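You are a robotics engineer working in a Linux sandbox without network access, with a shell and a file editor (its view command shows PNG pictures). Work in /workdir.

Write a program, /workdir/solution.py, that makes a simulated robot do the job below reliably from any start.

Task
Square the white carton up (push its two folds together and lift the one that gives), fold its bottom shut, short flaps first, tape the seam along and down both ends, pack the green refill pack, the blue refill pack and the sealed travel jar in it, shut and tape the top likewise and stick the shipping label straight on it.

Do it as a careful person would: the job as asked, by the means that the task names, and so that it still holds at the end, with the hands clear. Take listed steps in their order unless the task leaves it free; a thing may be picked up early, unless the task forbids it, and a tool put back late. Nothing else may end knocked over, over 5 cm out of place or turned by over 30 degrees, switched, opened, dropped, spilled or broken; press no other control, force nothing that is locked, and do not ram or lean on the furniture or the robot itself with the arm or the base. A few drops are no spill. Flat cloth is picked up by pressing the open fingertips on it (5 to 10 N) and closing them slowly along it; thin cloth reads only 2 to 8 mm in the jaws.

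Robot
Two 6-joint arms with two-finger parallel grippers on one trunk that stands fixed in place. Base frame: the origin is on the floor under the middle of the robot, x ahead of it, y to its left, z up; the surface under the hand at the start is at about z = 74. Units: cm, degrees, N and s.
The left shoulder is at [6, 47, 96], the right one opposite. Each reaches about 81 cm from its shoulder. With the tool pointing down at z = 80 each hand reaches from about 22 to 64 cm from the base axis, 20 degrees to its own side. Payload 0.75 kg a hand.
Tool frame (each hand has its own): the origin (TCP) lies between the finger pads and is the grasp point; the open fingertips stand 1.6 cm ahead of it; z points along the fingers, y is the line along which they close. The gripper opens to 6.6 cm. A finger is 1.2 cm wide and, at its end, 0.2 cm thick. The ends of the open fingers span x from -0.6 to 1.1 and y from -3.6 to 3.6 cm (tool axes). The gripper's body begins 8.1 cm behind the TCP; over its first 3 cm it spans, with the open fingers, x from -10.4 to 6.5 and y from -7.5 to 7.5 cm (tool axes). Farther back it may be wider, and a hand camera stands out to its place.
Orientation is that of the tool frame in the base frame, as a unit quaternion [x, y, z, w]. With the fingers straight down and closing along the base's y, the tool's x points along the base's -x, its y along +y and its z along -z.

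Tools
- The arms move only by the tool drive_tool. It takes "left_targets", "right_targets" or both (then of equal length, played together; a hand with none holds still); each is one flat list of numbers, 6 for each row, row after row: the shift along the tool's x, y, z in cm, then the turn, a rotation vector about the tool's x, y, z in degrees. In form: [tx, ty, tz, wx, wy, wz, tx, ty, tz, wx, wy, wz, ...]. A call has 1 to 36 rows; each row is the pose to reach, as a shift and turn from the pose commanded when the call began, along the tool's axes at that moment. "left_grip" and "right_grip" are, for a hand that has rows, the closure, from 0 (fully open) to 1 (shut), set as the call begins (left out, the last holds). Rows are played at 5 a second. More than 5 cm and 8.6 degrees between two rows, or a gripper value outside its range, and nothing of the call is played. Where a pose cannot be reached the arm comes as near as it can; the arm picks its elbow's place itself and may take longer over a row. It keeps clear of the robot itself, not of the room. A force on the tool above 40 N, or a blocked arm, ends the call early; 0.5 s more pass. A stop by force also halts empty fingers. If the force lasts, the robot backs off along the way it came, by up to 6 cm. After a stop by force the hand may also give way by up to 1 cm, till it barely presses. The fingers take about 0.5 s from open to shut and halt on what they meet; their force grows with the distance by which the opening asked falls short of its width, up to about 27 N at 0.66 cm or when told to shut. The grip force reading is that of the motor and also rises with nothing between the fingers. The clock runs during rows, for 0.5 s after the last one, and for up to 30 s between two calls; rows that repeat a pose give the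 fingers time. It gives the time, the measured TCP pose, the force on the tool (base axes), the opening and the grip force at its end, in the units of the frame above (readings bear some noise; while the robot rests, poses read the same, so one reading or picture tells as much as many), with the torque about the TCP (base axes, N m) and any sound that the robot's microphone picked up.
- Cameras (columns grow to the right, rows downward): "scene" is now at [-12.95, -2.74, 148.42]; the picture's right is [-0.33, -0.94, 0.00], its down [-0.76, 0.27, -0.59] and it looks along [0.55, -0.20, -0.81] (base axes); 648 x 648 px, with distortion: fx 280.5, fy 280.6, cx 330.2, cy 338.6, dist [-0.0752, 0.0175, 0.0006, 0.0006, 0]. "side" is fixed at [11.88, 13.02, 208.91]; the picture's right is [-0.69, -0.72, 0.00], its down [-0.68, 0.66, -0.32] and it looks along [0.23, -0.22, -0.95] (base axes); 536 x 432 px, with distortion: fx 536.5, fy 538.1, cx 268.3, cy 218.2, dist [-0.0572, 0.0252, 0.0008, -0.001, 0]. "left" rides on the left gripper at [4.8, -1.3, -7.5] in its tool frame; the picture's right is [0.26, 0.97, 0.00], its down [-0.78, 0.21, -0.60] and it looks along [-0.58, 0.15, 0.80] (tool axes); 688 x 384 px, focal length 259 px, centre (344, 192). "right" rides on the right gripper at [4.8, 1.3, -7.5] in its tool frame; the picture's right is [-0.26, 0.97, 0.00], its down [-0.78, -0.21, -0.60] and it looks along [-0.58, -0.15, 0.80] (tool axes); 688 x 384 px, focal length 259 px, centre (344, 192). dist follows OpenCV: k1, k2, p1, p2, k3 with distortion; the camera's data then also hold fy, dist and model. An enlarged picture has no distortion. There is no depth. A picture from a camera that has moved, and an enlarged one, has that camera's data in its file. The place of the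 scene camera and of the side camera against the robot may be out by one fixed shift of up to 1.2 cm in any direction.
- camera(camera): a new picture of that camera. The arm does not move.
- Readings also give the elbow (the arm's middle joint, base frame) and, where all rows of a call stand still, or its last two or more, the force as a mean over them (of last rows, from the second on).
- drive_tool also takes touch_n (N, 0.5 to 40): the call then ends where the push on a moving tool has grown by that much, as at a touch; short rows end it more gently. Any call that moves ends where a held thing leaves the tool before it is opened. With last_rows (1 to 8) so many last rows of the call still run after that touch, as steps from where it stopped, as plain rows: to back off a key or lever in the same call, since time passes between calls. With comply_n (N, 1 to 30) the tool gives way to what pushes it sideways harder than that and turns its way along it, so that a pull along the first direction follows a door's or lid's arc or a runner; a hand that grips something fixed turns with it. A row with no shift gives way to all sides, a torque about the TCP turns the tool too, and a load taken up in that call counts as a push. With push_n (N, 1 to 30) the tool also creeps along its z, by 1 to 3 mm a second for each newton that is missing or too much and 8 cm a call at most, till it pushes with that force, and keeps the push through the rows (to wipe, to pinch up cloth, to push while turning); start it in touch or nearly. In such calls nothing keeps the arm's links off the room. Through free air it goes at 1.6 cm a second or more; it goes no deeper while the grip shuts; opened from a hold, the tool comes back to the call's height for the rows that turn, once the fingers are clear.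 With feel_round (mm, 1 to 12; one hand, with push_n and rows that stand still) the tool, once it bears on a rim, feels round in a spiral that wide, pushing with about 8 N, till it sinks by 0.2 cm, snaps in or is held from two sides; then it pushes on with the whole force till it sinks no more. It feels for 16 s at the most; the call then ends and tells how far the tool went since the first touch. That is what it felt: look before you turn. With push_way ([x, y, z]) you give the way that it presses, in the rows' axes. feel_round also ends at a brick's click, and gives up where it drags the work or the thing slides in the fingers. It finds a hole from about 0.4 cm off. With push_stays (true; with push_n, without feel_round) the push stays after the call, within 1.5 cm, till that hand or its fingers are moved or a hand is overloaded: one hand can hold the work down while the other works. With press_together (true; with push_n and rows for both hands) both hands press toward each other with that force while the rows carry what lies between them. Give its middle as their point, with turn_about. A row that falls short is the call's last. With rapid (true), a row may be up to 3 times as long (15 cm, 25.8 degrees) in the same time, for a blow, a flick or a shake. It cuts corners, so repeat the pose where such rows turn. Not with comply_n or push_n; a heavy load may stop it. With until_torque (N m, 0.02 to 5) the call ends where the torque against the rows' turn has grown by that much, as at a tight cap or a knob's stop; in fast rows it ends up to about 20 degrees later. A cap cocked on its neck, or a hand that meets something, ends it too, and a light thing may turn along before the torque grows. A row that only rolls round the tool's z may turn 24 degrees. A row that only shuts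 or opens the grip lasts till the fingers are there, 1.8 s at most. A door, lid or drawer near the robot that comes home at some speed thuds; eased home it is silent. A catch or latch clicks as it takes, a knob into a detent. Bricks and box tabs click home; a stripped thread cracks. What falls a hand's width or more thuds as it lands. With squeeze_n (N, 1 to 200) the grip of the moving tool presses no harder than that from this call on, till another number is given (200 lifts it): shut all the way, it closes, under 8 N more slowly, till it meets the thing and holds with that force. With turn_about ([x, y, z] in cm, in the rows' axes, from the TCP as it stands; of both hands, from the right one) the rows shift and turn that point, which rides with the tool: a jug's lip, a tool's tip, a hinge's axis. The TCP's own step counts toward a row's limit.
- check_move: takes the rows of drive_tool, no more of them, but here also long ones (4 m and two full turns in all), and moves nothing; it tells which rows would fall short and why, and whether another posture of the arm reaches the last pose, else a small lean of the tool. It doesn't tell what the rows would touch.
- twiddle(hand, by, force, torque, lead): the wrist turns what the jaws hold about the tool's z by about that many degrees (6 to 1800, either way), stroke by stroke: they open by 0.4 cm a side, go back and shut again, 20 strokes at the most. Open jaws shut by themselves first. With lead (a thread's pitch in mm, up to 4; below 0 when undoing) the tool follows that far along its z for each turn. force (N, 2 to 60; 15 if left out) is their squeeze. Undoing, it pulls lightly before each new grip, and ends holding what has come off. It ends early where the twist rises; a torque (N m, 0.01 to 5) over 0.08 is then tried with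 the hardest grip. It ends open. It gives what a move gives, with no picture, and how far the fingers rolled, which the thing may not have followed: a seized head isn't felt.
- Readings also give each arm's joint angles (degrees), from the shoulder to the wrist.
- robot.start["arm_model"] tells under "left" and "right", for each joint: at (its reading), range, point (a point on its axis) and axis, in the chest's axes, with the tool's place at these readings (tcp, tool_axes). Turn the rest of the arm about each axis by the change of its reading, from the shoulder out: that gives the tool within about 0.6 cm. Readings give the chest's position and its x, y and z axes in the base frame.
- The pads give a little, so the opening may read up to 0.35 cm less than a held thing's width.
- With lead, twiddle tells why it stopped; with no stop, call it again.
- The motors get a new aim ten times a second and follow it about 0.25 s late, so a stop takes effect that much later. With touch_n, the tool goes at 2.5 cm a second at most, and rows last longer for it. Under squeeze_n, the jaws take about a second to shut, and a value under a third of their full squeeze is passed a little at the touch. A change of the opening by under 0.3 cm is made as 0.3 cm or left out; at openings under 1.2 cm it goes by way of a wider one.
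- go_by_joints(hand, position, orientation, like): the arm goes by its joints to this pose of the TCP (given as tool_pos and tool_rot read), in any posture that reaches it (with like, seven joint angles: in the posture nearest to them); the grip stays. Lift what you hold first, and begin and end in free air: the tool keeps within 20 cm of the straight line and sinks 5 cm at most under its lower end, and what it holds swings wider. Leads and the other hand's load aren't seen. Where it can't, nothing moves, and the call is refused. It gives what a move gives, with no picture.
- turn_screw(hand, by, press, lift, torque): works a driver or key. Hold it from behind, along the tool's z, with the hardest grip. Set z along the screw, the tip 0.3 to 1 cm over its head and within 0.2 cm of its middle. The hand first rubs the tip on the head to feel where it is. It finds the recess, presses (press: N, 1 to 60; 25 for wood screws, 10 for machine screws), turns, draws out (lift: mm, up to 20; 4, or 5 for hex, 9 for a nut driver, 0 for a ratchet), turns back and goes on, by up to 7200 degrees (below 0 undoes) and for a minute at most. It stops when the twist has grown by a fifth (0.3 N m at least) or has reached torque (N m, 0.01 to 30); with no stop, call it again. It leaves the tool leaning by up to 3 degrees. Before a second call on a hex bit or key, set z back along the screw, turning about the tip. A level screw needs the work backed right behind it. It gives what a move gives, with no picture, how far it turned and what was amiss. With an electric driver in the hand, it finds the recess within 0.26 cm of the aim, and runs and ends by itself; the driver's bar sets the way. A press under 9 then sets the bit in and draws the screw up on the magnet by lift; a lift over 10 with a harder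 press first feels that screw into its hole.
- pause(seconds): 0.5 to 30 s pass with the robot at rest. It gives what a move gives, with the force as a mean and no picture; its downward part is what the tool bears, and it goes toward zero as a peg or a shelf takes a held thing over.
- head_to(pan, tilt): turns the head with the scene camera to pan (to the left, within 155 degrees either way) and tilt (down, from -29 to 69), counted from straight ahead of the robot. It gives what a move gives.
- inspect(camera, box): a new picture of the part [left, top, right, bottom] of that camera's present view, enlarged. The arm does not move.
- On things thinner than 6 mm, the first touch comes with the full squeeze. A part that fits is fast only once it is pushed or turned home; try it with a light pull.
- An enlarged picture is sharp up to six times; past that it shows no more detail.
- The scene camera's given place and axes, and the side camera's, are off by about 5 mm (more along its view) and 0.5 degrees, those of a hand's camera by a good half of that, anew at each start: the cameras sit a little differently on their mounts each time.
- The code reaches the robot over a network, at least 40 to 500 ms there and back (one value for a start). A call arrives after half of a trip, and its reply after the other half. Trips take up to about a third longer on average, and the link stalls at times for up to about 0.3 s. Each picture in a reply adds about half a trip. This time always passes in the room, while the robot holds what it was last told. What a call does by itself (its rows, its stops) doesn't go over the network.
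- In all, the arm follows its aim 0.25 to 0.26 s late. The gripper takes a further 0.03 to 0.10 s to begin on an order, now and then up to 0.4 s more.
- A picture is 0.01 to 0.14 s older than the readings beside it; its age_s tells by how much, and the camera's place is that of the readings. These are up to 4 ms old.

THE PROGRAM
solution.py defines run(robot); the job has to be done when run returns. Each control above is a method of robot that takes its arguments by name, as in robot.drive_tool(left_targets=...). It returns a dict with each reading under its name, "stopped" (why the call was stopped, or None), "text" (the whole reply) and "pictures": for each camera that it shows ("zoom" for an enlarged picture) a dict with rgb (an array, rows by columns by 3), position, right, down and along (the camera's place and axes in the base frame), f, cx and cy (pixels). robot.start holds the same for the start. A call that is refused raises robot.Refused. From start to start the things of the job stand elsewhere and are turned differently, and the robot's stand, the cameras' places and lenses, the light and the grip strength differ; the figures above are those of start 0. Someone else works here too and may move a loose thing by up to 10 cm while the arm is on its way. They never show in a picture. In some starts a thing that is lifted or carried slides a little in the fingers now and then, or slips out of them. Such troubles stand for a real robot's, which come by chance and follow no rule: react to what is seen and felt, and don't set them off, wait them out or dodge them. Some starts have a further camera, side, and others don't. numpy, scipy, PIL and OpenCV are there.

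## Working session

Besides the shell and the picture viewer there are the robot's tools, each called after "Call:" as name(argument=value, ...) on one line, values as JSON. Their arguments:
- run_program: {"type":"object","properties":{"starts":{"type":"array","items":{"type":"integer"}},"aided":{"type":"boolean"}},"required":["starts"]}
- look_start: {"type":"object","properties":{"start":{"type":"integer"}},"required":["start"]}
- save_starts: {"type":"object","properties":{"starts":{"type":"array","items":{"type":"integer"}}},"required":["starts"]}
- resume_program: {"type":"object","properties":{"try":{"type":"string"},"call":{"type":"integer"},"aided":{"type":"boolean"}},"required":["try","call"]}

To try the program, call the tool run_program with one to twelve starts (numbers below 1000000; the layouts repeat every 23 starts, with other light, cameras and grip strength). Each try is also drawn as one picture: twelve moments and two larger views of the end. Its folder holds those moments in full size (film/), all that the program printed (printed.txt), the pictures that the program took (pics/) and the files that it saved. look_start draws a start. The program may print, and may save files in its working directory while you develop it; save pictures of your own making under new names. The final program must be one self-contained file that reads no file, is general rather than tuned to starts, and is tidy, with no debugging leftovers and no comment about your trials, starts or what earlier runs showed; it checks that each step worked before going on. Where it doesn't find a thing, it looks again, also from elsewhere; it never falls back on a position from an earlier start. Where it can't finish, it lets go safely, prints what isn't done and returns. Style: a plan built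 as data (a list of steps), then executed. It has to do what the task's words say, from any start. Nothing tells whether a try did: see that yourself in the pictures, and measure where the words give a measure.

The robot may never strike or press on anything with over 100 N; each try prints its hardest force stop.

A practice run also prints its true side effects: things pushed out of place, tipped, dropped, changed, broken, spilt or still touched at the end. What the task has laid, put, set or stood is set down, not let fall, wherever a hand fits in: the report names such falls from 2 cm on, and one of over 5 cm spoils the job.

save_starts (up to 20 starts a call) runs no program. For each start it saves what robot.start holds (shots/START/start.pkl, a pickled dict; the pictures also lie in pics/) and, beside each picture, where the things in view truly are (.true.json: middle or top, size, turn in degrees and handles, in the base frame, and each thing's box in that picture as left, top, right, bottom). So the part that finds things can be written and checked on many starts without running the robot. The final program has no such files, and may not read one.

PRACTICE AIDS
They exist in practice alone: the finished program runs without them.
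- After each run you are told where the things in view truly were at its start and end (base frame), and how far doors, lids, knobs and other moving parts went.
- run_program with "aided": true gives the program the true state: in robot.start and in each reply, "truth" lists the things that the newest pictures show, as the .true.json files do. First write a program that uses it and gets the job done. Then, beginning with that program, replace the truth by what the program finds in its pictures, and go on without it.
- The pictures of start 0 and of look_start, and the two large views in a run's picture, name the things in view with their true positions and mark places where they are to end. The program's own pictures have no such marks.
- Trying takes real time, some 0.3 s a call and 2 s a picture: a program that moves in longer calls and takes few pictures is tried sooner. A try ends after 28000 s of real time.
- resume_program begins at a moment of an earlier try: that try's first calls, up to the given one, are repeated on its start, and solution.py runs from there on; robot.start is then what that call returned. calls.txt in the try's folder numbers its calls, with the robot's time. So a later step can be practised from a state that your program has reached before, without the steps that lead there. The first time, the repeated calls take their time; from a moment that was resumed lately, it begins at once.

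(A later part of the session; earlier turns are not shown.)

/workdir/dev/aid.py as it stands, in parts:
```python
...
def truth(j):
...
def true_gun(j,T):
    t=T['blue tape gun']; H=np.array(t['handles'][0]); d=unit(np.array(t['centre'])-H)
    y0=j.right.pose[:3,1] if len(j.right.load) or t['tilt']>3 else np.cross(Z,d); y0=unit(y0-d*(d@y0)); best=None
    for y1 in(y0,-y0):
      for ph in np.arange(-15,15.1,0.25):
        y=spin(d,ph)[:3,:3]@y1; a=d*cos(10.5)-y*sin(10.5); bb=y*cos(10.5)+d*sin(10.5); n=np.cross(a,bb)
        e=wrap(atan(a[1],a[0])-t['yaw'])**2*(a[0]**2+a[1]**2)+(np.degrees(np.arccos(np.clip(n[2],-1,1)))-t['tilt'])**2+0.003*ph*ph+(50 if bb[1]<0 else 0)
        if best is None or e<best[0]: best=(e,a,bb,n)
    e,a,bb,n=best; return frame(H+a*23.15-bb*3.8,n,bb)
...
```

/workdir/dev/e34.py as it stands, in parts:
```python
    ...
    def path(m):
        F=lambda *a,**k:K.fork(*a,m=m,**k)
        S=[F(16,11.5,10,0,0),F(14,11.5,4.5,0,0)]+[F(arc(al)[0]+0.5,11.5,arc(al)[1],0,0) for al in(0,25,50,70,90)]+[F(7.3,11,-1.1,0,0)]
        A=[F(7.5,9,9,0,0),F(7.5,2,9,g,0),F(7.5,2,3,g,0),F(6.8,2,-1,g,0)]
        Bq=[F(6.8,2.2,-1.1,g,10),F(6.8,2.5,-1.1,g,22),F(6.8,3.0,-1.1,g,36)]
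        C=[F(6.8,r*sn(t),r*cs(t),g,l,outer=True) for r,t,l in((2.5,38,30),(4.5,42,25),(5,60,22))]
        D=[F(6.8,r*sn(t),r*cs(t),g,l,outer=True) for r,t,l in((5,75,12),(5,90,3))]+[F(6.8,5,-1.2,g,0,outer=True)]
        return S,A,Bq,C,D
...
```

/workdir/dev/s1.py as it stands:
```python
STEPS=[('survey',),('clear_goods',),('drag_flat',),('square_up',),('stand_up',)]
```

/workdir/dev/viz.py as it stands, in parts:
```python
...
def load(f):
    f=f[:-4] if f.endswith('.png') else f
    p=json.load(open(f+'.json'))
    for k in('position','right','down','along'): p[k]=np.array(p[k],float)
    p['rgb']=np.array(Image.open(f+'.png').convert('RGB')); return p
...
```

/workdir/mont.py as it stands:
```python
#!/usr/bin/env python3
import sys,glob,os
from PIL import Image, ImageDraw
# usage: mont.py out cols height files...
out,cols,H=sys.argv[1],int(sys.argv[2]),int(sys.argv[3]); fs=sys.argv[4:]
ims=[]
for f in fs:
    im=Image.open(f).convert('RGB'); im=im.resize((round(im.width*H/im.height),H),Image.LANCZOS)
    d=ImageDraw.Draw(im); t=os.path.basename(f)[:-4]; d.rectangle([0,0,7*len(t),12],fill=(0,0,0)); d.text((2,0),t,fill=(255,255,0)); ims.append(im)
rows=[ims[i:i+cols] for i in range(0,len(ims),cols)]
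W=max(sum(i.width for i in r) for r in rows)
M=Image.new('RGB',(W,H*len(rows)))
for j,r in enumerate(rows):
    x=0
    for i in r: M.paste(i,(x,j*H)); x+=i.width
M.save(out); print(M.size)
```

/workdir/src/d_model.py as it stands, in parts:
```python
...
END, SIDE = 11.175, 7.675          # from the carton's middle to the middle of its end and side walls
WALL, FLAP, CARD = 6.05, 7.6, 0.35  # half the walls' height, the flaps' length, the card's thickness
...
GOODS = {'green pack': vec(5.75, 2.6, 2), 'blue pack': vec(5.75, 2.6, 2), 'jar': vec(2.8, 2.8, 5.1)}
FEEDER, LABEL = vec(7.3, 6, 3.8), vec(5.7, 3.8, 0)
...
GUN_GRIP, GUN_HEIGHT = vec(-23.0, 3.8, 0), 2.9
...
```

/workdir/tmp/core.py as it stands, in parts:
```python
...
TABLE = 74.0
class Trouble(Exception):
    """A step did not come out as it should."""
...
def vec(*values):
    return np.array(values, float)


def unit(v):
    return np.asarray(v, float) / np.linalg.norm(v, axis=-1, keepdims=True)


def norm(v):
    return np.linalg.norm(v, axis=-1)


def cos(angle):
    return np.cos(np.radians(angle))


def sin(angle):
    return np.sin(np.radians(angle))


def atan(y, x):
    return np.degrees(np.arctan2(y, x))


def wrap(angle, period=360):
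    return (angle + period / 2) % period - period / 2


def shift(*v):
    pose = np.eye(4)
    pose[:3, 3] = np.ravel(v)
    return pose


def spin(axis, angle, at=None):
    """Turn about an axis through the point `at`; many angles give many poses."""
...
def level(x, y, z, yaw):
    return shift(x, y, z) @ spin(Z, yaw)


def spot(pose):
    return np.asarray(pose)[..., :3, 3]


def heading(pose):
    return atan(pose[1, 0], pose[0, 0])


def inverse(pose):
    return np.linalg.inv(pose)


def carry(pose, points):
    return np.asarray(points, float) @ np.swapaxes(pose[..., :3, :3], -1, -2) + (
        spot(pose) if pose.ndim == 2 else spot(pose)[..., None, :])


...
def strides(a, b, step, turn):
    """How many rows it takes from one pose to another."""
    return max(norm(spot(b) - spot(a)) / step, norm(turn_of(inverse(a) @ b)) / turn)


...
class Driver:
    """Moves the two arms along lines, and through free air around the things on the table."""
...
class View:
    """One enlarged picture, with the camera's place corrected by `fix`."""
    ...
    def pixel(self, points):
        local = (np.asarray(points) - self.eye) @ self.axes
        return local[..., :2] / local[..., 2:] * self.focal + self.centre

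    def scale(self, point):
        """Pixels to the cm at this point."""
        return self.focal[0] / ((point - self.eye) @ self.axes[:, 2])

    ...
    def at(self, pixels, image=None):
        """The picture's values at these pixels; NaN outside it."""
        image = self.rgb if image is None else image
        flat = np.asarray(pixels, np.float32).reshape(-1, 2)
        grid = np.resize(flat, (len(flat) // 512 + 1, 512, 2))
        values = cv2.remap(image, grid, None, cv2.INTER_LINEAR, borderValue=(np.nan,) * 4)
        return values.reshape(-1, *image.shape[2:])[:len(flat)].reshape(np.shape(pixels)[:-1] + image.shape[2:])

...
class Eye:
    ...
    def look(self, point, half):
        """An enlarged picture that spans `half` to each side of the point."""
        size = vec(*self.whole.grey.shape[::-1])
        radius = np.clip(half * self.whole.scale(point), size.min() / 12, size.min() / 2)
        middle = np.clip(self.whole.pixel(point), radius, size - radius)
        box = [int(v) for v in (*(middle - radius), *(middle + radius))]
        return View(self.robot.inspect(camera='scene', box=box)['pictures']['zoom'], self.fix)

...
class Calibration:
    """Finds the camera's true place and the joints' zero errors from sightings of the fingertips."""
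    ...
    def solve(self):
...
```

View /workdir/tmp/m.png

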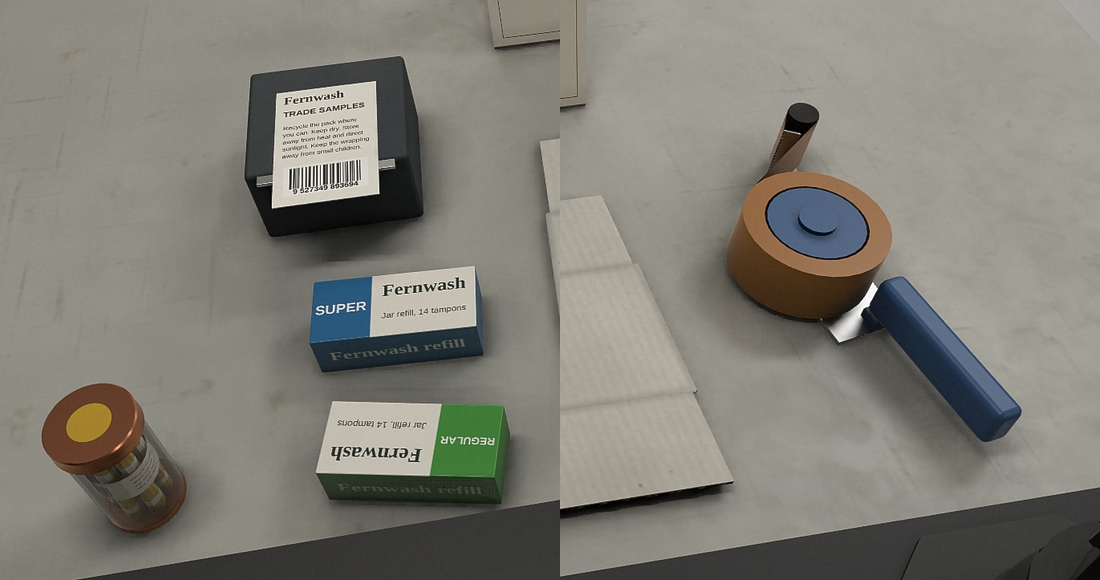

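```bash
cd /workdir; python3 mont.py tmp/m.png 3 480 runs/069_start16/v01_over.png runs/069_start16/v04_up.png runs/065_start16/v01_nose.png
```

```text
(1440, 480)
```

View /workdir/tmp/m.png

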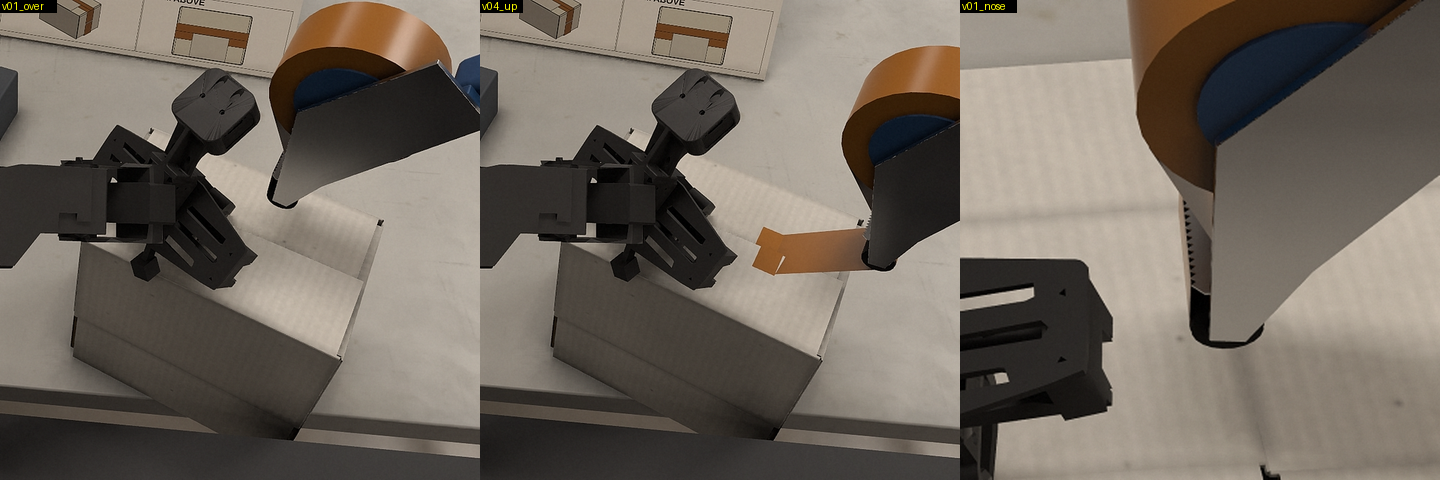

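```bash
cd /workdir; cat > src/d_fit.py <<'E'
# ---------------------------------------------------------------- fitting models to a picture
# A model is an array of probes (x, y, z, tangent x, y, z, kind, weight). Each says what should show at
# its place: an edge along the tangent, or a colour.

EDGE, BUSY, GREEN, BLUE, YELLOW, TAN, DARK, LIGHT, MASKED = 0, *range(8, 16)
BLURS = (1.0, 0.35, 0.11)


def probes(points, kind, weight=1.0, tangents=0.0):
    rows = np.zeros(np.shape(points)[:-1] + (8,))
    rows[..., :3], rows[..., 3:6], rows[..., 6], rows[..., 7] = points, tangents, kind, weight
    return rows


def stroke(a, b, count, weight=1.0):
    a, b = np.asarray(a, float)[..., None, :], np.asarray(b, float)[..., None, :]
    return probes(a + (b - a) * ((np.arange(count) + 0.5) / count)[:, None], EDGE, weight, unit(b - a))


def outline(points, weight=1.0):
    points = np.asarray(points, float)
    return np.concatenate([stroke(a, b, 1 + int(norm(b - a) / 0.8), weight)
                           for a, b in zip(points, np.roll(points, -1, 0))])


def ring(x, y, z, radius, kind, weight=1.0, arc=(0, 360)):
    angles = np.linspace(*arc, 4 + int(radius * abs(arc[1] - arc[0]) / 50), endpoint=False)
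    spokes = np.stack([cos(angles), sin(angles), 0 * angles], -1)
    return probes(vec(x, y, z) + radius * spokes, kind, weight, np.cross(Z, spokes))


def patch(xs, ys, z, kind, weight=1.0):
    return probes(np.array(list(product(xs, ys, [z])), float), kind, weight)


def rectangle(x, y, z):
    return [(x, y, z), (-x, y, z), (-x, -y, z), (x, -y, z)]


def posed(poses, model):
    """The model's probes at each of these poses."""
    moved = carry(poses, model[..., :3])
    return np.concatenate([moved, model[..., 3:6] @ np.swapaxes(poses[..., :3, :3], -1, -2),
                           np.broadcast_to(model[..., 6:], moved.shape[:-1] + (2,))], -1)


def levels(params, z):
    """Level poses at height z from rows that begin with x, y and yaw."""
    poses = spin(Z, params[..., 2])
    poses[..., :2, 3], poses[..., 2, 3] = params[..., :2], z
    return poses


class Features:
    """Maps of a picture's edges and colours, without the arms, at three degrees of blur."""

    def __init__(self, view, point, balls, white):
        self.view, scale = view, view.scale(point)
        rgb = cv2.GaussianBlur(view.rgb, (0, 0), 1.0)
        hue, colour, value = cv2.split(cv2.cvtColor(np.float32(rgb / white), cv2.COLOR_RGB2HSV))
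        arms = np.zeros(value.shape, np.uint8)
        for ball in balls[(balls[:, :3] - view.eye) @ view.axes[:, 2] > 10]:
            cv2.circle(arms, np.int32(view.pixel(ball[:3])).tolist(), int((ball[3] + 1.2) * view.scale(ball[:3])), 1, -1)
        arms = cv2.dilate(arms & (value < 0.55) & (colour < 0.35), np.ones((7, 7), np.uint8))

        def tinted(low, high, least):
            return (hue > low) & (hue < high) & (colour > least) & (value > 0.15)

        edges = self.edges(rgb) * (1 - arms)
        colours = np.float32([tinted(80, 165, 0.3), tinted(190, 240, 0.33), tinted(38, 62, 0.45), tinted(8, 38, 0.38),
                              value < 0.6, (value > 0.85) & (colour < 0.2)]) * (1 - arms)
        self.maps = []
        for blur in BLURS:
            sigma = max(blur * scale, 1.0)
            maps = [self.blurred(edge, sigma) * sigma * 2.5 for edge in (*edges, edges.max(0))]
            maps += [self.blurred(layer, sigma * 0.6) for layer in (*colours, np.float32(arms))]
            maps = np.uint8(np.clip(maps, 0, 1) * 255)
            maps[:, [0, -1]] = maps[:, :, [0, -1]] = 0
            maps[MASKED, [0, -1]] = maps[MASKED, :, [0, -1]] = 255
            self.maps.append(maps)

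    @staticmethod
    def blurred(image, sigma):
        if sigma < 3:
            return cv2.GaussianBlur(image, (0, 0), sigma)
        small = cv2.resize(image, None, fx=1 / 3, fy=1 / 3, interpolation=cv2.INTER_AREA)
        return cv2.resize(cv2.GaussianBlur(small, (0, 0), sigma / 3), image.shape[::-1])

    @staticmethod
    def edges(rgb):
        """Thin edges, sorted into eight directions."""
        mix = np.float32([[0.33, 0.34, 0.33], [0.25, 0, -0.25], [-0.15, 0.3, -0.15]])
        logs = np.log(rgb + 25) @ mix.T
        across, down = cv2.Sobel(logs, -1, 1, 0) / 8, cv2.Sobel(logs, -1, 0, 1) / 8
        strongest = np.hypot(across, down).argmax(2)[..., None]
        across, down = (np.take_along_axis(slope, strongest, 2)[..., 0] for slope in (across, down))
        strength = np.hypot(across, down) + 1e-9
        rows, columns = np.indices(strength.shape, np.float32)
        crest = np.all([strength >= cv2.remap(strength, columns + k * across / strength, rows + k * down / strength,
                                              cv2.INTER_LINEAR) for k in (-1, 1)], 0)
        weight = crest * np.clip((strength / np.median(strength) - 2) / 3, 0, 1)
        angle = atan(across, -down)
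        return np.float32([weight * np.maximum(cos(2 * (angle - 22.5 * k)), 0) ** 3 for k in range(8)])

    def values(self, model, blur=2, kind=None):
        pixels = self.view.pixel(model[..., :3])
        if kind is None:
            way = self.view.pixel(model[..., :3] + 0.2 * model[..., 3:6]) - pixels
            kind = np.where(model[..., 6] == EDGE, np.rint(atan(way[..., 1], way[..., 0]) / 22.5) % 8, model[..., 6])
        maps = self.maps[blur]
        pixels = np.clip(np.rint(pixels), 0, vec(*maps.shape[:0:-1]) - 1).astype(int)
        return maps[np.asarray(kind, int), pixels[..., 1], pixels[..., 0]] / 255

    def score(self, model, blur):
        return (self.values(model, blur) * model[..., 7]).sum(-1)

    def quality(self, model):
        """The share of the model that the picture bears out, of all that the arms leave in view."""
        weight = np.maximum(model[:, 7], 0)
        return self.score(model, 2) / max(weight @ (1 - self.values(model, 2, MASKED)), 0.4 * weight.sum())

    def fit(self, model, start, spread, steps):
        """The parameters, within start +- spread, at which model(parameters) fits best.

        `steps` are the changes that move the model by about 1 cm; the first three are searched together.
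        """
        rng = np.random.default_rng(0)
        start, spread, steps = (np.asarray(v, float) for v in (start, spread, steps))

        def ranked(cloud, blur):
            cloud = np.clip(cloud, start - spread, start + spread)
            scores = np.concatenate([self.score(model(part), blur) for part in np.array_split(cloud, 1 + len(cloud) // 800)])
            return cloud[np.argsort(-scores)]

        def refined(best, stages):
            for blur, width in stages:
                if width > 0.3:
                    for k in range(3, len(start)):
                        scan = np.linspace(-1, 1, 3 + int(8 * spread[k] / steps[k])) * spread[k] + start[k] - best[k]
                        best = ranked(best + np.outer(scan, np.eye(len(start))[k]), blur)[0]
                jumps = rng.normal(size=(120, len(start))) * (rng.random((120, len(start))) < max(0.5, 2.5 / len(start)))
                best = ranked(best + jumps * steps * width * (np.arange(120) > 0)[:, None], blur)[0]
            return best

        count = int(np.clip(np.prod(1 + 1.5 * spread[:3] / steps[:3]), 100, 30000))
        cloud = start + spread * rng.uniform(-1, 1, (count, len(start))) * (np.arange(len(start)) < 3)
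        cloud, seeds = ranked(cloud, 0), [start]
        while len(seeds) < 7 and len(cloud):
            seeds.append(cloud[0])
            cloud = cloud[norm((cloud - cloud[0]) / steps) > 2.5]
        rough = [refined(seed, ((0, 0.6), (1, 0.5), (1, 0.25), (2, 0.15))) for seed in seeds]
        return refined(ranked(np.array(rough), 2)[0], ((1, 0.31), (2, 0.15), (2, 0.08), (2, 0.05)))


E
python3 - <<'P'
s=open('/workdir/src/d_model.py').read()
s+='''def pack_model(colour):
    return np.concatenate([outline(rectangle(*GOODS['green pack'])),
                           patch((-5.4, -4, -2.3), (-2.2, -1.2, 1.2, 2.2), 2, colour, 2),
                           patch((-1.4, 0.5, 3, 5.4), (-2.3, 0, 2.3), 2, LIGHT)])


GOODS_MODELS = {
    'green pack': pack_model(GREEN), 'blue pack': pack_model(BLUE),
    'jar': np.concatenate([ring(0, 0, 5.1, 0.4, YELLOW, 2), ring(0, 0, 5.1, 1.05, YELLOW, 2), ring(0, 0, 5.1, 1.3, EDGE),
                           ring(0, 0, 5.1, 1.8, TAN), ring(0, 0, 5.1, 2.85, EDGE, 0.5)])}
LABEL_MODEL = np.concatenate([outline(rectangle(*LABEL)), patch(np.linspace(-5.3, 5.3, 8), (-3.5, 3.5), 0, LIGHT, 1.5),
                              patch(np.linspace(-3, 6.4, 8), (-4.5, 4.5), 0, DARK, 1.5),
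                              patch([6.4], (-3, -1, 1, 3), 0, DARK, 1.5)])
LYING_GUN_MODEL = np.concatenate([
    ring(-10.55, 6.2, 2.5, 5.4, EDGE), ring(-10.55, 6.2, 2.5, 3.7, EDGE), ring(-10.55, 6.2, 2.5, 4.6, TAN),
    ring(-10.55, 6.2, 2.5, 2.6, BLUE), ring(0, 0, 2.7, 1.2, EDGE, 2), ring(0, 0, 2.7, 0.7, DARK, 2),
    patch(np.linspace(-29, -17.5, 10), (3.2, 4.4), 1.5, BLUE, 1.5),
    patch(np.linspace(-29, -19, 8), (1.8, 7.2), 1.5, BLUE, -1)])


def carton_panels(shear, upper, lower):
    """The corner and the two sides of each wall and flap, about the carton's middle.

    `upper` and `lower` are the angles of the left, right, near and far flap at each end.
    """
    along = 11 * X + np.zeros(np.shape(shear) + (3,))
    across = 7.5 * np.stack([cos(shear), sin(shear), 0 * shear], -1)
    panels = []
    for k, (middle, half) in enumerate(((-along, across), (along, -across), (-across, -along), (across, along))):
        out = np.cross(Z, unit(half))
        middle, reach = middle + out * CARD / 2, WALL - 0.4 * (k < 2)
        panels.append((middle - half - reach * Z, 2 * half, 2 * reach * Z + 0 * half))
        half = half - 0.3 * unit(half)
        for up, angles in ((Z, upper), (-Z, lower)):
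            angle = np.asarray(angles)[..., k, None]
            panels.append((middle - half + reach * up, 2 * half, FLAP * (up * cos(angle) - out * sin(angle))))
    return np.moveaxis(np.array(panels), (0, 1), (-3, -2))


def carton_layout():
    """The carton's probes: on which panel each lies, where, along which of its sides, its kind and weight."""
    rows = []
    for panel in range(12):
        count, wall = (7 if panel < 6 else 10), panel % 3 == 0
        for s in (np.arange(count) + 0.5) / count:
            rows += [] if wall else [(panel, s, 0, 1, EDGE, 0.6), (panel, s, 1, 1, EDGE, 1.2)]
        for t in (np.arange(7 if wall else 4) + 0.5) / (7 if wall else 4):
            rows += [(panel, s, t, 2, EDGE, 1) for s in ((0,) if wall else (0, 1))]
        rows += [(panel, s, t, 1, BUSY, -0.7) for s in (0.2, 0.4, 0.6, 0.8) for t in (0.33, 0.67)]
    return np.array(rows)


CARTON_LAYOUT = carton_layout()


def carton_model(panels, layout=CARTON_LAYOUT):
    own = panels[..., layout[:, 0].astype(int), :, :]
    points = own[..., 0, :] + layout[:, 1:2] * own[..., 1, :] + layout[:, 2:3] * own[..., 2, :]
    return probes(points, layout[:, 4], layout[:, 5], unit(np.where(layout[:, 3:4] == 1, own[..., 1, :], own[..., 2, :])))


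def in_view(points, eye, panels):
    """Whether no panel stands between the eye and each point."""
    rays = unit(eye - points)[:, None, :, None] + np.zeros((len(panels), 1, 1))
    sides = np.broadcast_to(np.swapaxes(panels[:, 1:], 1, 2), rays.shape[:-1] + (2,))
    offsets = (points[:, None] - panels[:, 0])[..., None]
    s, t, distance = np.moveaxis(np.linalg.solve(np.concatenate([sides, -rays], -1), offsets)[..., 0], -1, 0)
    return ~((np.abs(s - 0.5) < 0.52) & (np.abs(t - 0.5) < 0.52) & (distance > 0.45)).any(1)


'''
open('/workdir/src/d_model.py','w').write(s)
P
cat > src/e_sight.py <<'E'
# ---------------------------------------------------------------- seeing the things

class Sight:
    """Knows where the things are. Each see_ method looks anew and tells whether the thing has moved."""

    def __init__(self, robot):
        self.driver, self.eye = Driver(robot), Eye(robot)
        self.calibration = Calibration(self.driver, self.eye)
        self.goods, self.shear = {}, 2

    def features(self, point, half):
        balls = np.concatenate([arm.balls(arm.pose) for arm in self.driver.arms])
        return Features(self.eye.look(point, half), point, balls, self.white)

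    @staticmethod
    def locate(features, model, pose, spread):
        """Fit a rigid model that lies level, near this pose."""
        z, size = pose[2, 3], norm(model[:, :2]).mean()
        found = features.fit(lambda params: posed(levels(params, z), model),
                             (*spot(pose)[:2], heading(pose)), spread, (1, 1, 50 / size))
        return levels(found, z), features.quality(posed(levels(found, z), model))

    def find(self, name, model, pose, spreads, least):
        """Look for a thing ever more widely about this pose, and then closely where it seems to be."""
        size = norm(model[:, :2]).max()
        for spread in spreads:
            found, quality = self.locate(self.features(spot(pose), max(spread[:2]) + size), model, pose, spread)
            if max(spread[:2]) > 15:
                found, quality = self.locate(self.features(spot(found), 4 + size), model, found, (3, 3, min(15, spread[2])))
            if quality > least:
                return found
        raise Trouble(f'the {name} is not to be seen')

    def see_table(self):
        """The table's colour, which stands for white, and its front edge."""
        view = self.eye.look(vec(40, -10, TABLE), 50)
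        xs = np.arange(14, 45, 0.2)
        grid = np.dstack(np.broadcast_arrays(xs, np.arange(-60, 38.0)[:, None], TABLE))
        rgb = view.at(view.pixel(grid))
        self.white = np.nanmedian(rgb[:, xs > 33], (0, 1))
        profile = np.nanpercentile(rgb.mean(2), 60, axis=0)
        self.edge = xs[(xs < 36) & (profile < 0.7 * self.white.mean())].max(initial=15) + 0.2

    def see_all(self):
        self.see_table()
        blocks, middle = self.driver.blocks, self.edge + 18
        for name, half in GOODS.items():
            self.goods.setdefault(name, level(middle, 10, TABLE + half[2], 0))
            self.see_item(name, (24, 32))
        self.label = self.find('label', LABEL_MODEL, level(middle + 10, 8, TABLE + 7.5, 0), [(20, 22, 45)], 0.6)
        blocks['feeder'] = (self.label @ shift(1.4, 0, -3.8), FEEDER)
        self.gun = level(middle + 15, -62, TABLE + GUN_HEIGHT, 0)
        self.see_gun((24, 24, 45))
        self.flat = level(middle, -18, TABLE, -80)
        self.see_lying((18, 18, 32))
        far = carry(self.flat, [(-END, 14, 0), (26, 14, 0)])
        blocks['leaflet'] = (shift(min(far[:, 0].max() + 1, 62) + 15, far[:, 1].mean(), 87), vec(15, 26, 14))
        blocks.pop('unseen', None)

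    def set_item(self, name, pose):
        self.goods[name] = pose
        self.driver.blocks[name] = (pose, GOODS[name])

    def see_item(self, name, reach=(12, 12)):
        old, turn = self.goods[name], 0 if name == 'jar' else 180
        new = self.find(name, GOODS_MODELS[name], old, [(*reach, turn), (35, 40, turn)], 0.55)
        self.set_item(name, new @ spin(Z, 180 * round(wrap(heading(old) - heading(new)) / 180)))
        return strides(old, self.goods[name], 0.5, 6) > 1

    def see_gun(self, spread=(12, 12, 40)):
        old = self.gun
        self.gun = self.find('tape gun', LYING_GUN_MODEL @ np.eye(8), old, [spread, (30, 30, 60)], 0.5)
        self.driver.blocks['gun'] = (self.gun @ shift(-14, 5, 0), vec(15.5, 6.7, GUN_HEIGHT))
        return strides(old, self.gun, 0.5, 3) > 1

    def fit_carton(self, features, shape, start, spread, steps):
        """Fit the carton; shape(parameters) gives its pose and its panels."""
        for _ in range(2):
            pose, panels = shape(np.asarray(start, float))
            shown = in_view(carton_model(panels)[:, :3], carry(inverse(pose), features.view.eye), panels)

            def model(params, layout=CARTON_LAYOUT[shown]):
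                poses, panels = shape(params)
                return posed(poses, carton_model(panels, layout))

            start = features.fit(model, start, spread, steps)
            spread = np.minimum(spread, np.asarray(steps) * 1.5)
        return start, features.quality(model(start))

    def set_lying(self, flat, shear):
        self.flat, self.shear = flat, shear
        lean, height = SIDE * cos(shear), SIDE * sin(shear) + CARD / 2
        self.driver.blocks['carton'] = (flat @ shift(lean, 0, height), vec(END + abs(lean) + 0.2, WALL + FLAP, height))

    @staticmethod
    def lying_shape(params):
        shear = params[..., 3]
        middle = spin(X, 90 + 0 * shear)
        middle[..., 0, 3], middle[..., 2, 3] = 7.5 * cos(shear), CARD + 7.5 * sin(shear)
        return levels(params, TABLE) @ middle, carton_panels(shear, np.zeros(4), np.zeros(4))

    def see_lying(self, spread=(11, 11, 25), give=0):
        """`give` is by how much the walls' angle may have changed."""
        old = self.flat
        features = self.features(carry(old, (7.5 * cos(self.shear), 0, 7.5 * sin(self.shear))), 18 + max(spread[:2]))
        found, self.quality = self.fit_carton(features, self.lying_shape, (*spot(old)[:2], heading(old), self.shear),
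                                              (*spread, give), (1, 1, 4, 4))
        if self.quality < 0.25:
            raise Trouble('the carton is not to be seen')
        self.set_lying(levels(found, TABLE), found[3])
        return strides(old, self.flat, 1, 4) > 1

    def set_standing(self, top, flaps=FLAP):
        self.top = top
        self.driver.blocks['carton'] = (top @ shift(0, 0, flaps - 14), vec(END + 0.5, SIDE + 0.5, 14))


E
sed -i 's| @ np.eye(8)||' src/e_sight.py
cat > dev/draw.py <<'E'
def draw(view,model,im=None,k=1):
    im=np.array(view.picture['rgb']) if im is None else im
    for p,m in zip(view.pixel(model[:,:3]),model):
        if m[6]==EDGE: cv2.circle(im,np.int32(p*k*8).tolist(),10,(255,0,0),-1,shift=3)
        elif m[7]>0: cv2.circle(im,np.int32(p*k*8).tolist(),8,(0,255,255),-1,shift=3)
    return im
def sheet(ims,cols,size,out='/workdir/tmp/m.png'):
    ims=[cv2.resize(i,(size,size*i.shape[0]//i.shape[1]),interpolation=cv2.INTER_AREA) for i in ims]; ims+=[ims[0]*0]*(-len(ims)%cols)
    cv2.imwrite(out,np.vstack([np.hstack(ims[i:i+cols]) for i in range(0,len(ims),cols)])[...,::-1])
E
cat > tmp/a.py <<'P'
import glob,pickle,time,sys
for f in sorted(glob.glob('src/[a-e]*.py'))+['dev/draw.py']: exec(open(f).read())
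sys.path.insert(0,'dev'); from lay import truth
np.set_printoptions(precision=2,suppress=True,linewidth=170)
ims=[]
for s,e in((4,[0.01,0.08,-0.69,-0.65,-0.09,0.13]),(12,[-0.89,-0.11,-0.18,0.55,0.63,0.3]),(20,[0.66,0.37,0.74,-0.2,-0.07,0.19])):
    D=pickle.load(open(f'runs/077_start{s}/cal.pkl','rb')); e=np.array(e); J=Sight.__new__(Sight); B=View(D['back'],e); V=[View(p,e) for p in D['V']]
    J.eye=type('E',(),dict(look=lambda s,*a:B))(); J.see_table(); print('edge',J.edge,J.white); mid=J.edge+18; T=truth(s)
    F=lambda v,p:Features(v,p,np.zeros((0,4)),J.white)
    t0=time.time(); FB=F(B,vec(45,-10,74)); print('feat',time.time()-t0); F0=F(V[0],vec(44,15,76)); F2=F(V[2],vec(44,-52,76)); im0=im2=None
    for n,model,pose,sp,Fz in[(n,GOODS_MODELS[n],level(mid,10,74+GOODS[n][2],0),(24,32,0 if n=='jar' else 180),F0) for n in GOODS]+[('label',LABEL_MODEL,level(mid+10,8,81.5,0),(20,22,45),F0),('gun',LYING_GUN_MODEL,level(mid+15,-62,76.9,0),(24,24,45),F2)]:
        t0=time.time(); p,q=J.locate(FB,model,pose,sp); t1=time.time()-t0; p2,q2=J.locate(Fz,model,p,(3,3,min(15,sp[2]))); print(n,spot(p)[:2],'%.0f q%.2f'%(heading(p),q),spot(p2)[:2],'%.0f q%.2f'%(heading(p2),q2),'%.1fs'%t1, carry(p2,GUN_GRIP) if n=='gun' else '')
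        if n=='gun': im2=draw(V[2],posed(p2,model))
        else: im0=draw(V[0],posed(p2,model),im0)
    t0=time.time(); f,q=J.fit_carton(FB,J.lying_shape,(mid,-18,-80,2),(18,18,32,0),(1,1,4,4)); print('carton',f,q,time.time()-t0)
    print([(t['centre'][:2],t['yaw']) for n,t in T.items() if n in('white carton','sealed travel jar','shipping label') or 'pack' in n])
    po,pa=J.lying_shape(f); m=carton_model(pa); m=posed(po,m[in_view(m[:,:3],carry(inverse(po),B.eye),pa)])
    if s==12: ims+=[im0,im2,cv2.resize(draw(B,m)[150:474,200:524],(648,648))]
sheet(ims,3,500)
P
python3 tmp/a.py
```

```text
edge 22.39999999999997 [156.58 150.59 144.49]
feat 0.41422390937805176
green pack [27.27 10.14] -79 q0.90 [27.25 10.12] -79 q0.94 0.4s 
blue pack [36.53 15.29] 77 q0.87 [36.52 15.23] 78 q0.93 0.4s 
jar [42.28 28.26] 0 q0.88 [42.2  28.19] 0 q0.90 0.1s 
label [46.97 13.3 ] 6 q0.77 [46.95 13.26] 7 q0.80 0.2s 
gun [ 64.56 -62.7 ] -4 q0.78 [ 64.56 -62.73] -4 q0.91 0.9s [ 41.85 -57.48  76.9 ]
carton [ 42.12 -15.54 -82.75   2.  ] 0.6608447924624394 0.6556823253631592
[([41.8, -15.2], -83.0), ([27.1, 10.4], -79.0), ([36.3, 15.5], 77.0), ([42.0, 28.5], 160.0), ([46.7, 13.5], -83.0)]
edge 21.99999999999997 [144.97 141.94 132.7 ]
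feat 0.32937002182006836
green pack [25.73  9.17] 78 q0.88 [25.74  9.17] 78 q0.93 0.4s 
blue pack [36.49  9.98] -93 q0.90 [36.47  9.98] -93 q0.94 0.4s 
jar [26.75 27.22] 0 q0.88 [26.75 27.17] 0 q0.90 0.1s 
label [49.38 14.06] 0 q0.85 [49.45 14.05] 0 q0.90 0.2s 
gun [ 55.44 -54.64] 11 q0.83 [ 55.46 -54.68] 11 q0.88 0.8s [ 32.16 -55.45  76.9 ]
carton [ 39.64 -12.42 -89.71   2.  ] 0.7164377506235987 0.64599609375
[([40.0, -12.5], -90.0), ([26.2, 9.2], 78.0), ([37.0, 10.0], -93.0), ([27.2, 27.3], 106.0), ([50.0, 14.0], -90.0)]
edge 22.39999999999997 [187.05 183.07 174.75]
feat 0.27370405197143555
green pack [25.36 10.67] -135 q0.85 [25.42 10.69] -135 q0.91 0.4s 
blue pack [27.91 -3.78] -167 q0.92 [27.93 -3.74] -167 q0.97 0.4s 
jar [38.19 23.31] 0 q0.89 [38.1  23.24] 0 q0.91 0.1s 
label [42.79 -0.04] 18 q0.83 [42.8  -0.03] 17 q0.87 0.2s 
gun [ 58.17 -69.18] -10 q0.83 [ 58.2  -69.22] -9 q0.94 0.9s [ 36.13 -61.71  76.9 ]
carton [ 35.02 -27.79 -76.28   2.  ] 0.6047077321494635 0.7262835502624512
[([34.3, -27.7], -76.0), ([25.2, 10.7], -135.0), ([27.7, -3.8], -168.0), ([37.9, 23.2], -118.0), ([42.4, -0.1], -73.0)]
```

View /workdir/tmp/m.png

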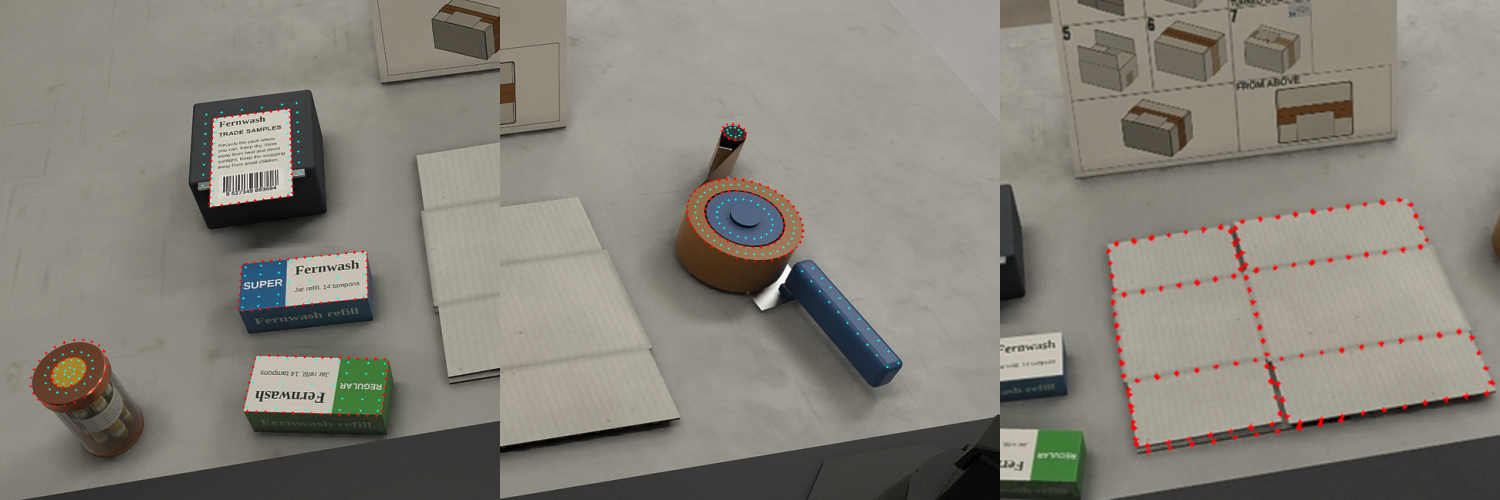

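```bash
cd /workdir; ls; wc -l src/*.py dev/aid.py dev/s1.py; cat dv.sh; cat src/a_geo.py
```

```text
__pycache__
dev
dv.sh
last.sh
mk.sh
mont.py
pics
res.sh
runs
shots
solution.py
src
start0
tmp
  126 src/a_geo.py
  271 src/b_arm.py
  168 src/c_eye.py
  154 src/d_fit.py
  101 src/d_model.py
  117 src/e_sight.py
  274 src/f_job.py
  101 dev/aid.py
    1 dev/s1.py
 1313 total
#!/bin/bash
# dv.sh steps.py [run mark]
cat src/[a-f]*.py dev/aid.py "$1" > solution.py; python3 -m py_compile solution.py || exit
[ -n "$2" ] && ./res.sh $2 $3
exit 0
"""Square, shut, tape, pack and label a carton with two arms and the scene camera.

Lengths are in cm and angles in degrees; a pose is a 4 x 4 matrix in the base frame.
The job is the list PLAN at the end of this file.
"""
from itertools import product

import cv2
import numpy as np
from scipy.optimize import least_squares
from scipy.sparse.csgraph import dijkstra
from scipy.spatial.transform import Rotation

X, Y, Z = np.eye(3)
TABLE = 74.0


class Trouble(Exception):
    """A step did not come out as it should."""


# ---------------------------------------------------------------- geometry

def vec(*values):
    return np.array(values, float)


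def unit(v):
    return np.asarray(v, float) / np.linalg.norm(v, axis=-1, keepdims=True)


def norm(v):
    return np.linalg.norm(v, axis=-1)


def cos(angle):
    return np.cos(np.radians(angle))


def sin(angle):
    return np.sin(np.radians(angle))


def atan(y, x):
    return np.degrees(np.arctan2(y, x))


def wrap(angle, period=360):
    return (angle + period / 2) % period - period / 2


def shift(*v):
    pose = np.eye(4)
    pose[:3, 3] = np.ravel(v)
    return pose


def spin(axis, angle, at=None):
    """Turn about an axis through the point `at`; many angles give many poses."""
    x, y, z = unit(axis)
    cross = np.array([[0, -z, y, 0], [z, 0, -x, 0], [-y, x, 0, 0], [0, 0, 0, 0]])
    angle = np.asarray(angle, float)[..., None, None]
    pose = np.eye(4) + sin(angle) * cross + (1 - cos(angle)) * (cross @ cross)
    return pose if at is None else shift(at) @ pose @ shift(-np.asarray(at))


def screw(move, turn):
    """The pose with this shift and this rotation vector."""
    pose = shift(move)
    pose[:3, :3] = Rotation.from_rotvec(turn, degrees=True).as_matrix()
    return pose


def frame(point, z, y):
    """The pose at `point` with this z axis and its y axis as near to `y` as can be."""
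    pose, z = shift(point), unit(z)
    x = unit(np.cross(y, z))
    pose[:3, :3] = np.column_stack([x, np.cross(z, x), z])
    return pose


def level(x, y, z, yaw):
    return shift(x, y, z) @ spin(Z, yaw)


def spot(pose):
    return np.asarray(pose)[..., :3, 3]


def heading(pose):
    return atan(pose[1, 0], pose[0, 0])


def inverse(pose):
    return np.linalg.inv(pose)


def carry(pose, points):
    return np.asarray(points, float) @ np.swapaxes(pose[..., :3, :3], -1, -2) + (
        spot(pose) if pose.ndim == 2 else spot(pose)[..., None, :])


def turn_of(pose):
    return Rotation.from_matrix(pose[..., :3, :3]).as_rotvec(degrees=True)


def between(a, b, share):
    return shift(share * (spot(b) - spot(a))) @ a @ screw(0 * Z, share * turn_of(inverse(a) @ b))


def strides(a, b, step, turn):
    """How many rows it takes from one pose to another."""
    return max(norm(spot(b) - spot(a)) / step, norm(turn_of(inverse(a) @ b)) / turn)


def corners(half):
    return np.array(list(product(*[(-h, h) for h in half])), float)


def box_gap(box, balls):
    """The gap between a box (pose, half sizes) and balls (x, y, z, radius)."""
    pose, half = box
    over = np.abs((balls[..., :3] - spot(pose)) @ pose[:3, :3]) - half
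    return norm(np.maximum(over, 0)) + np.minimum(over.max(-1), 0) - balls[..., 3]
```

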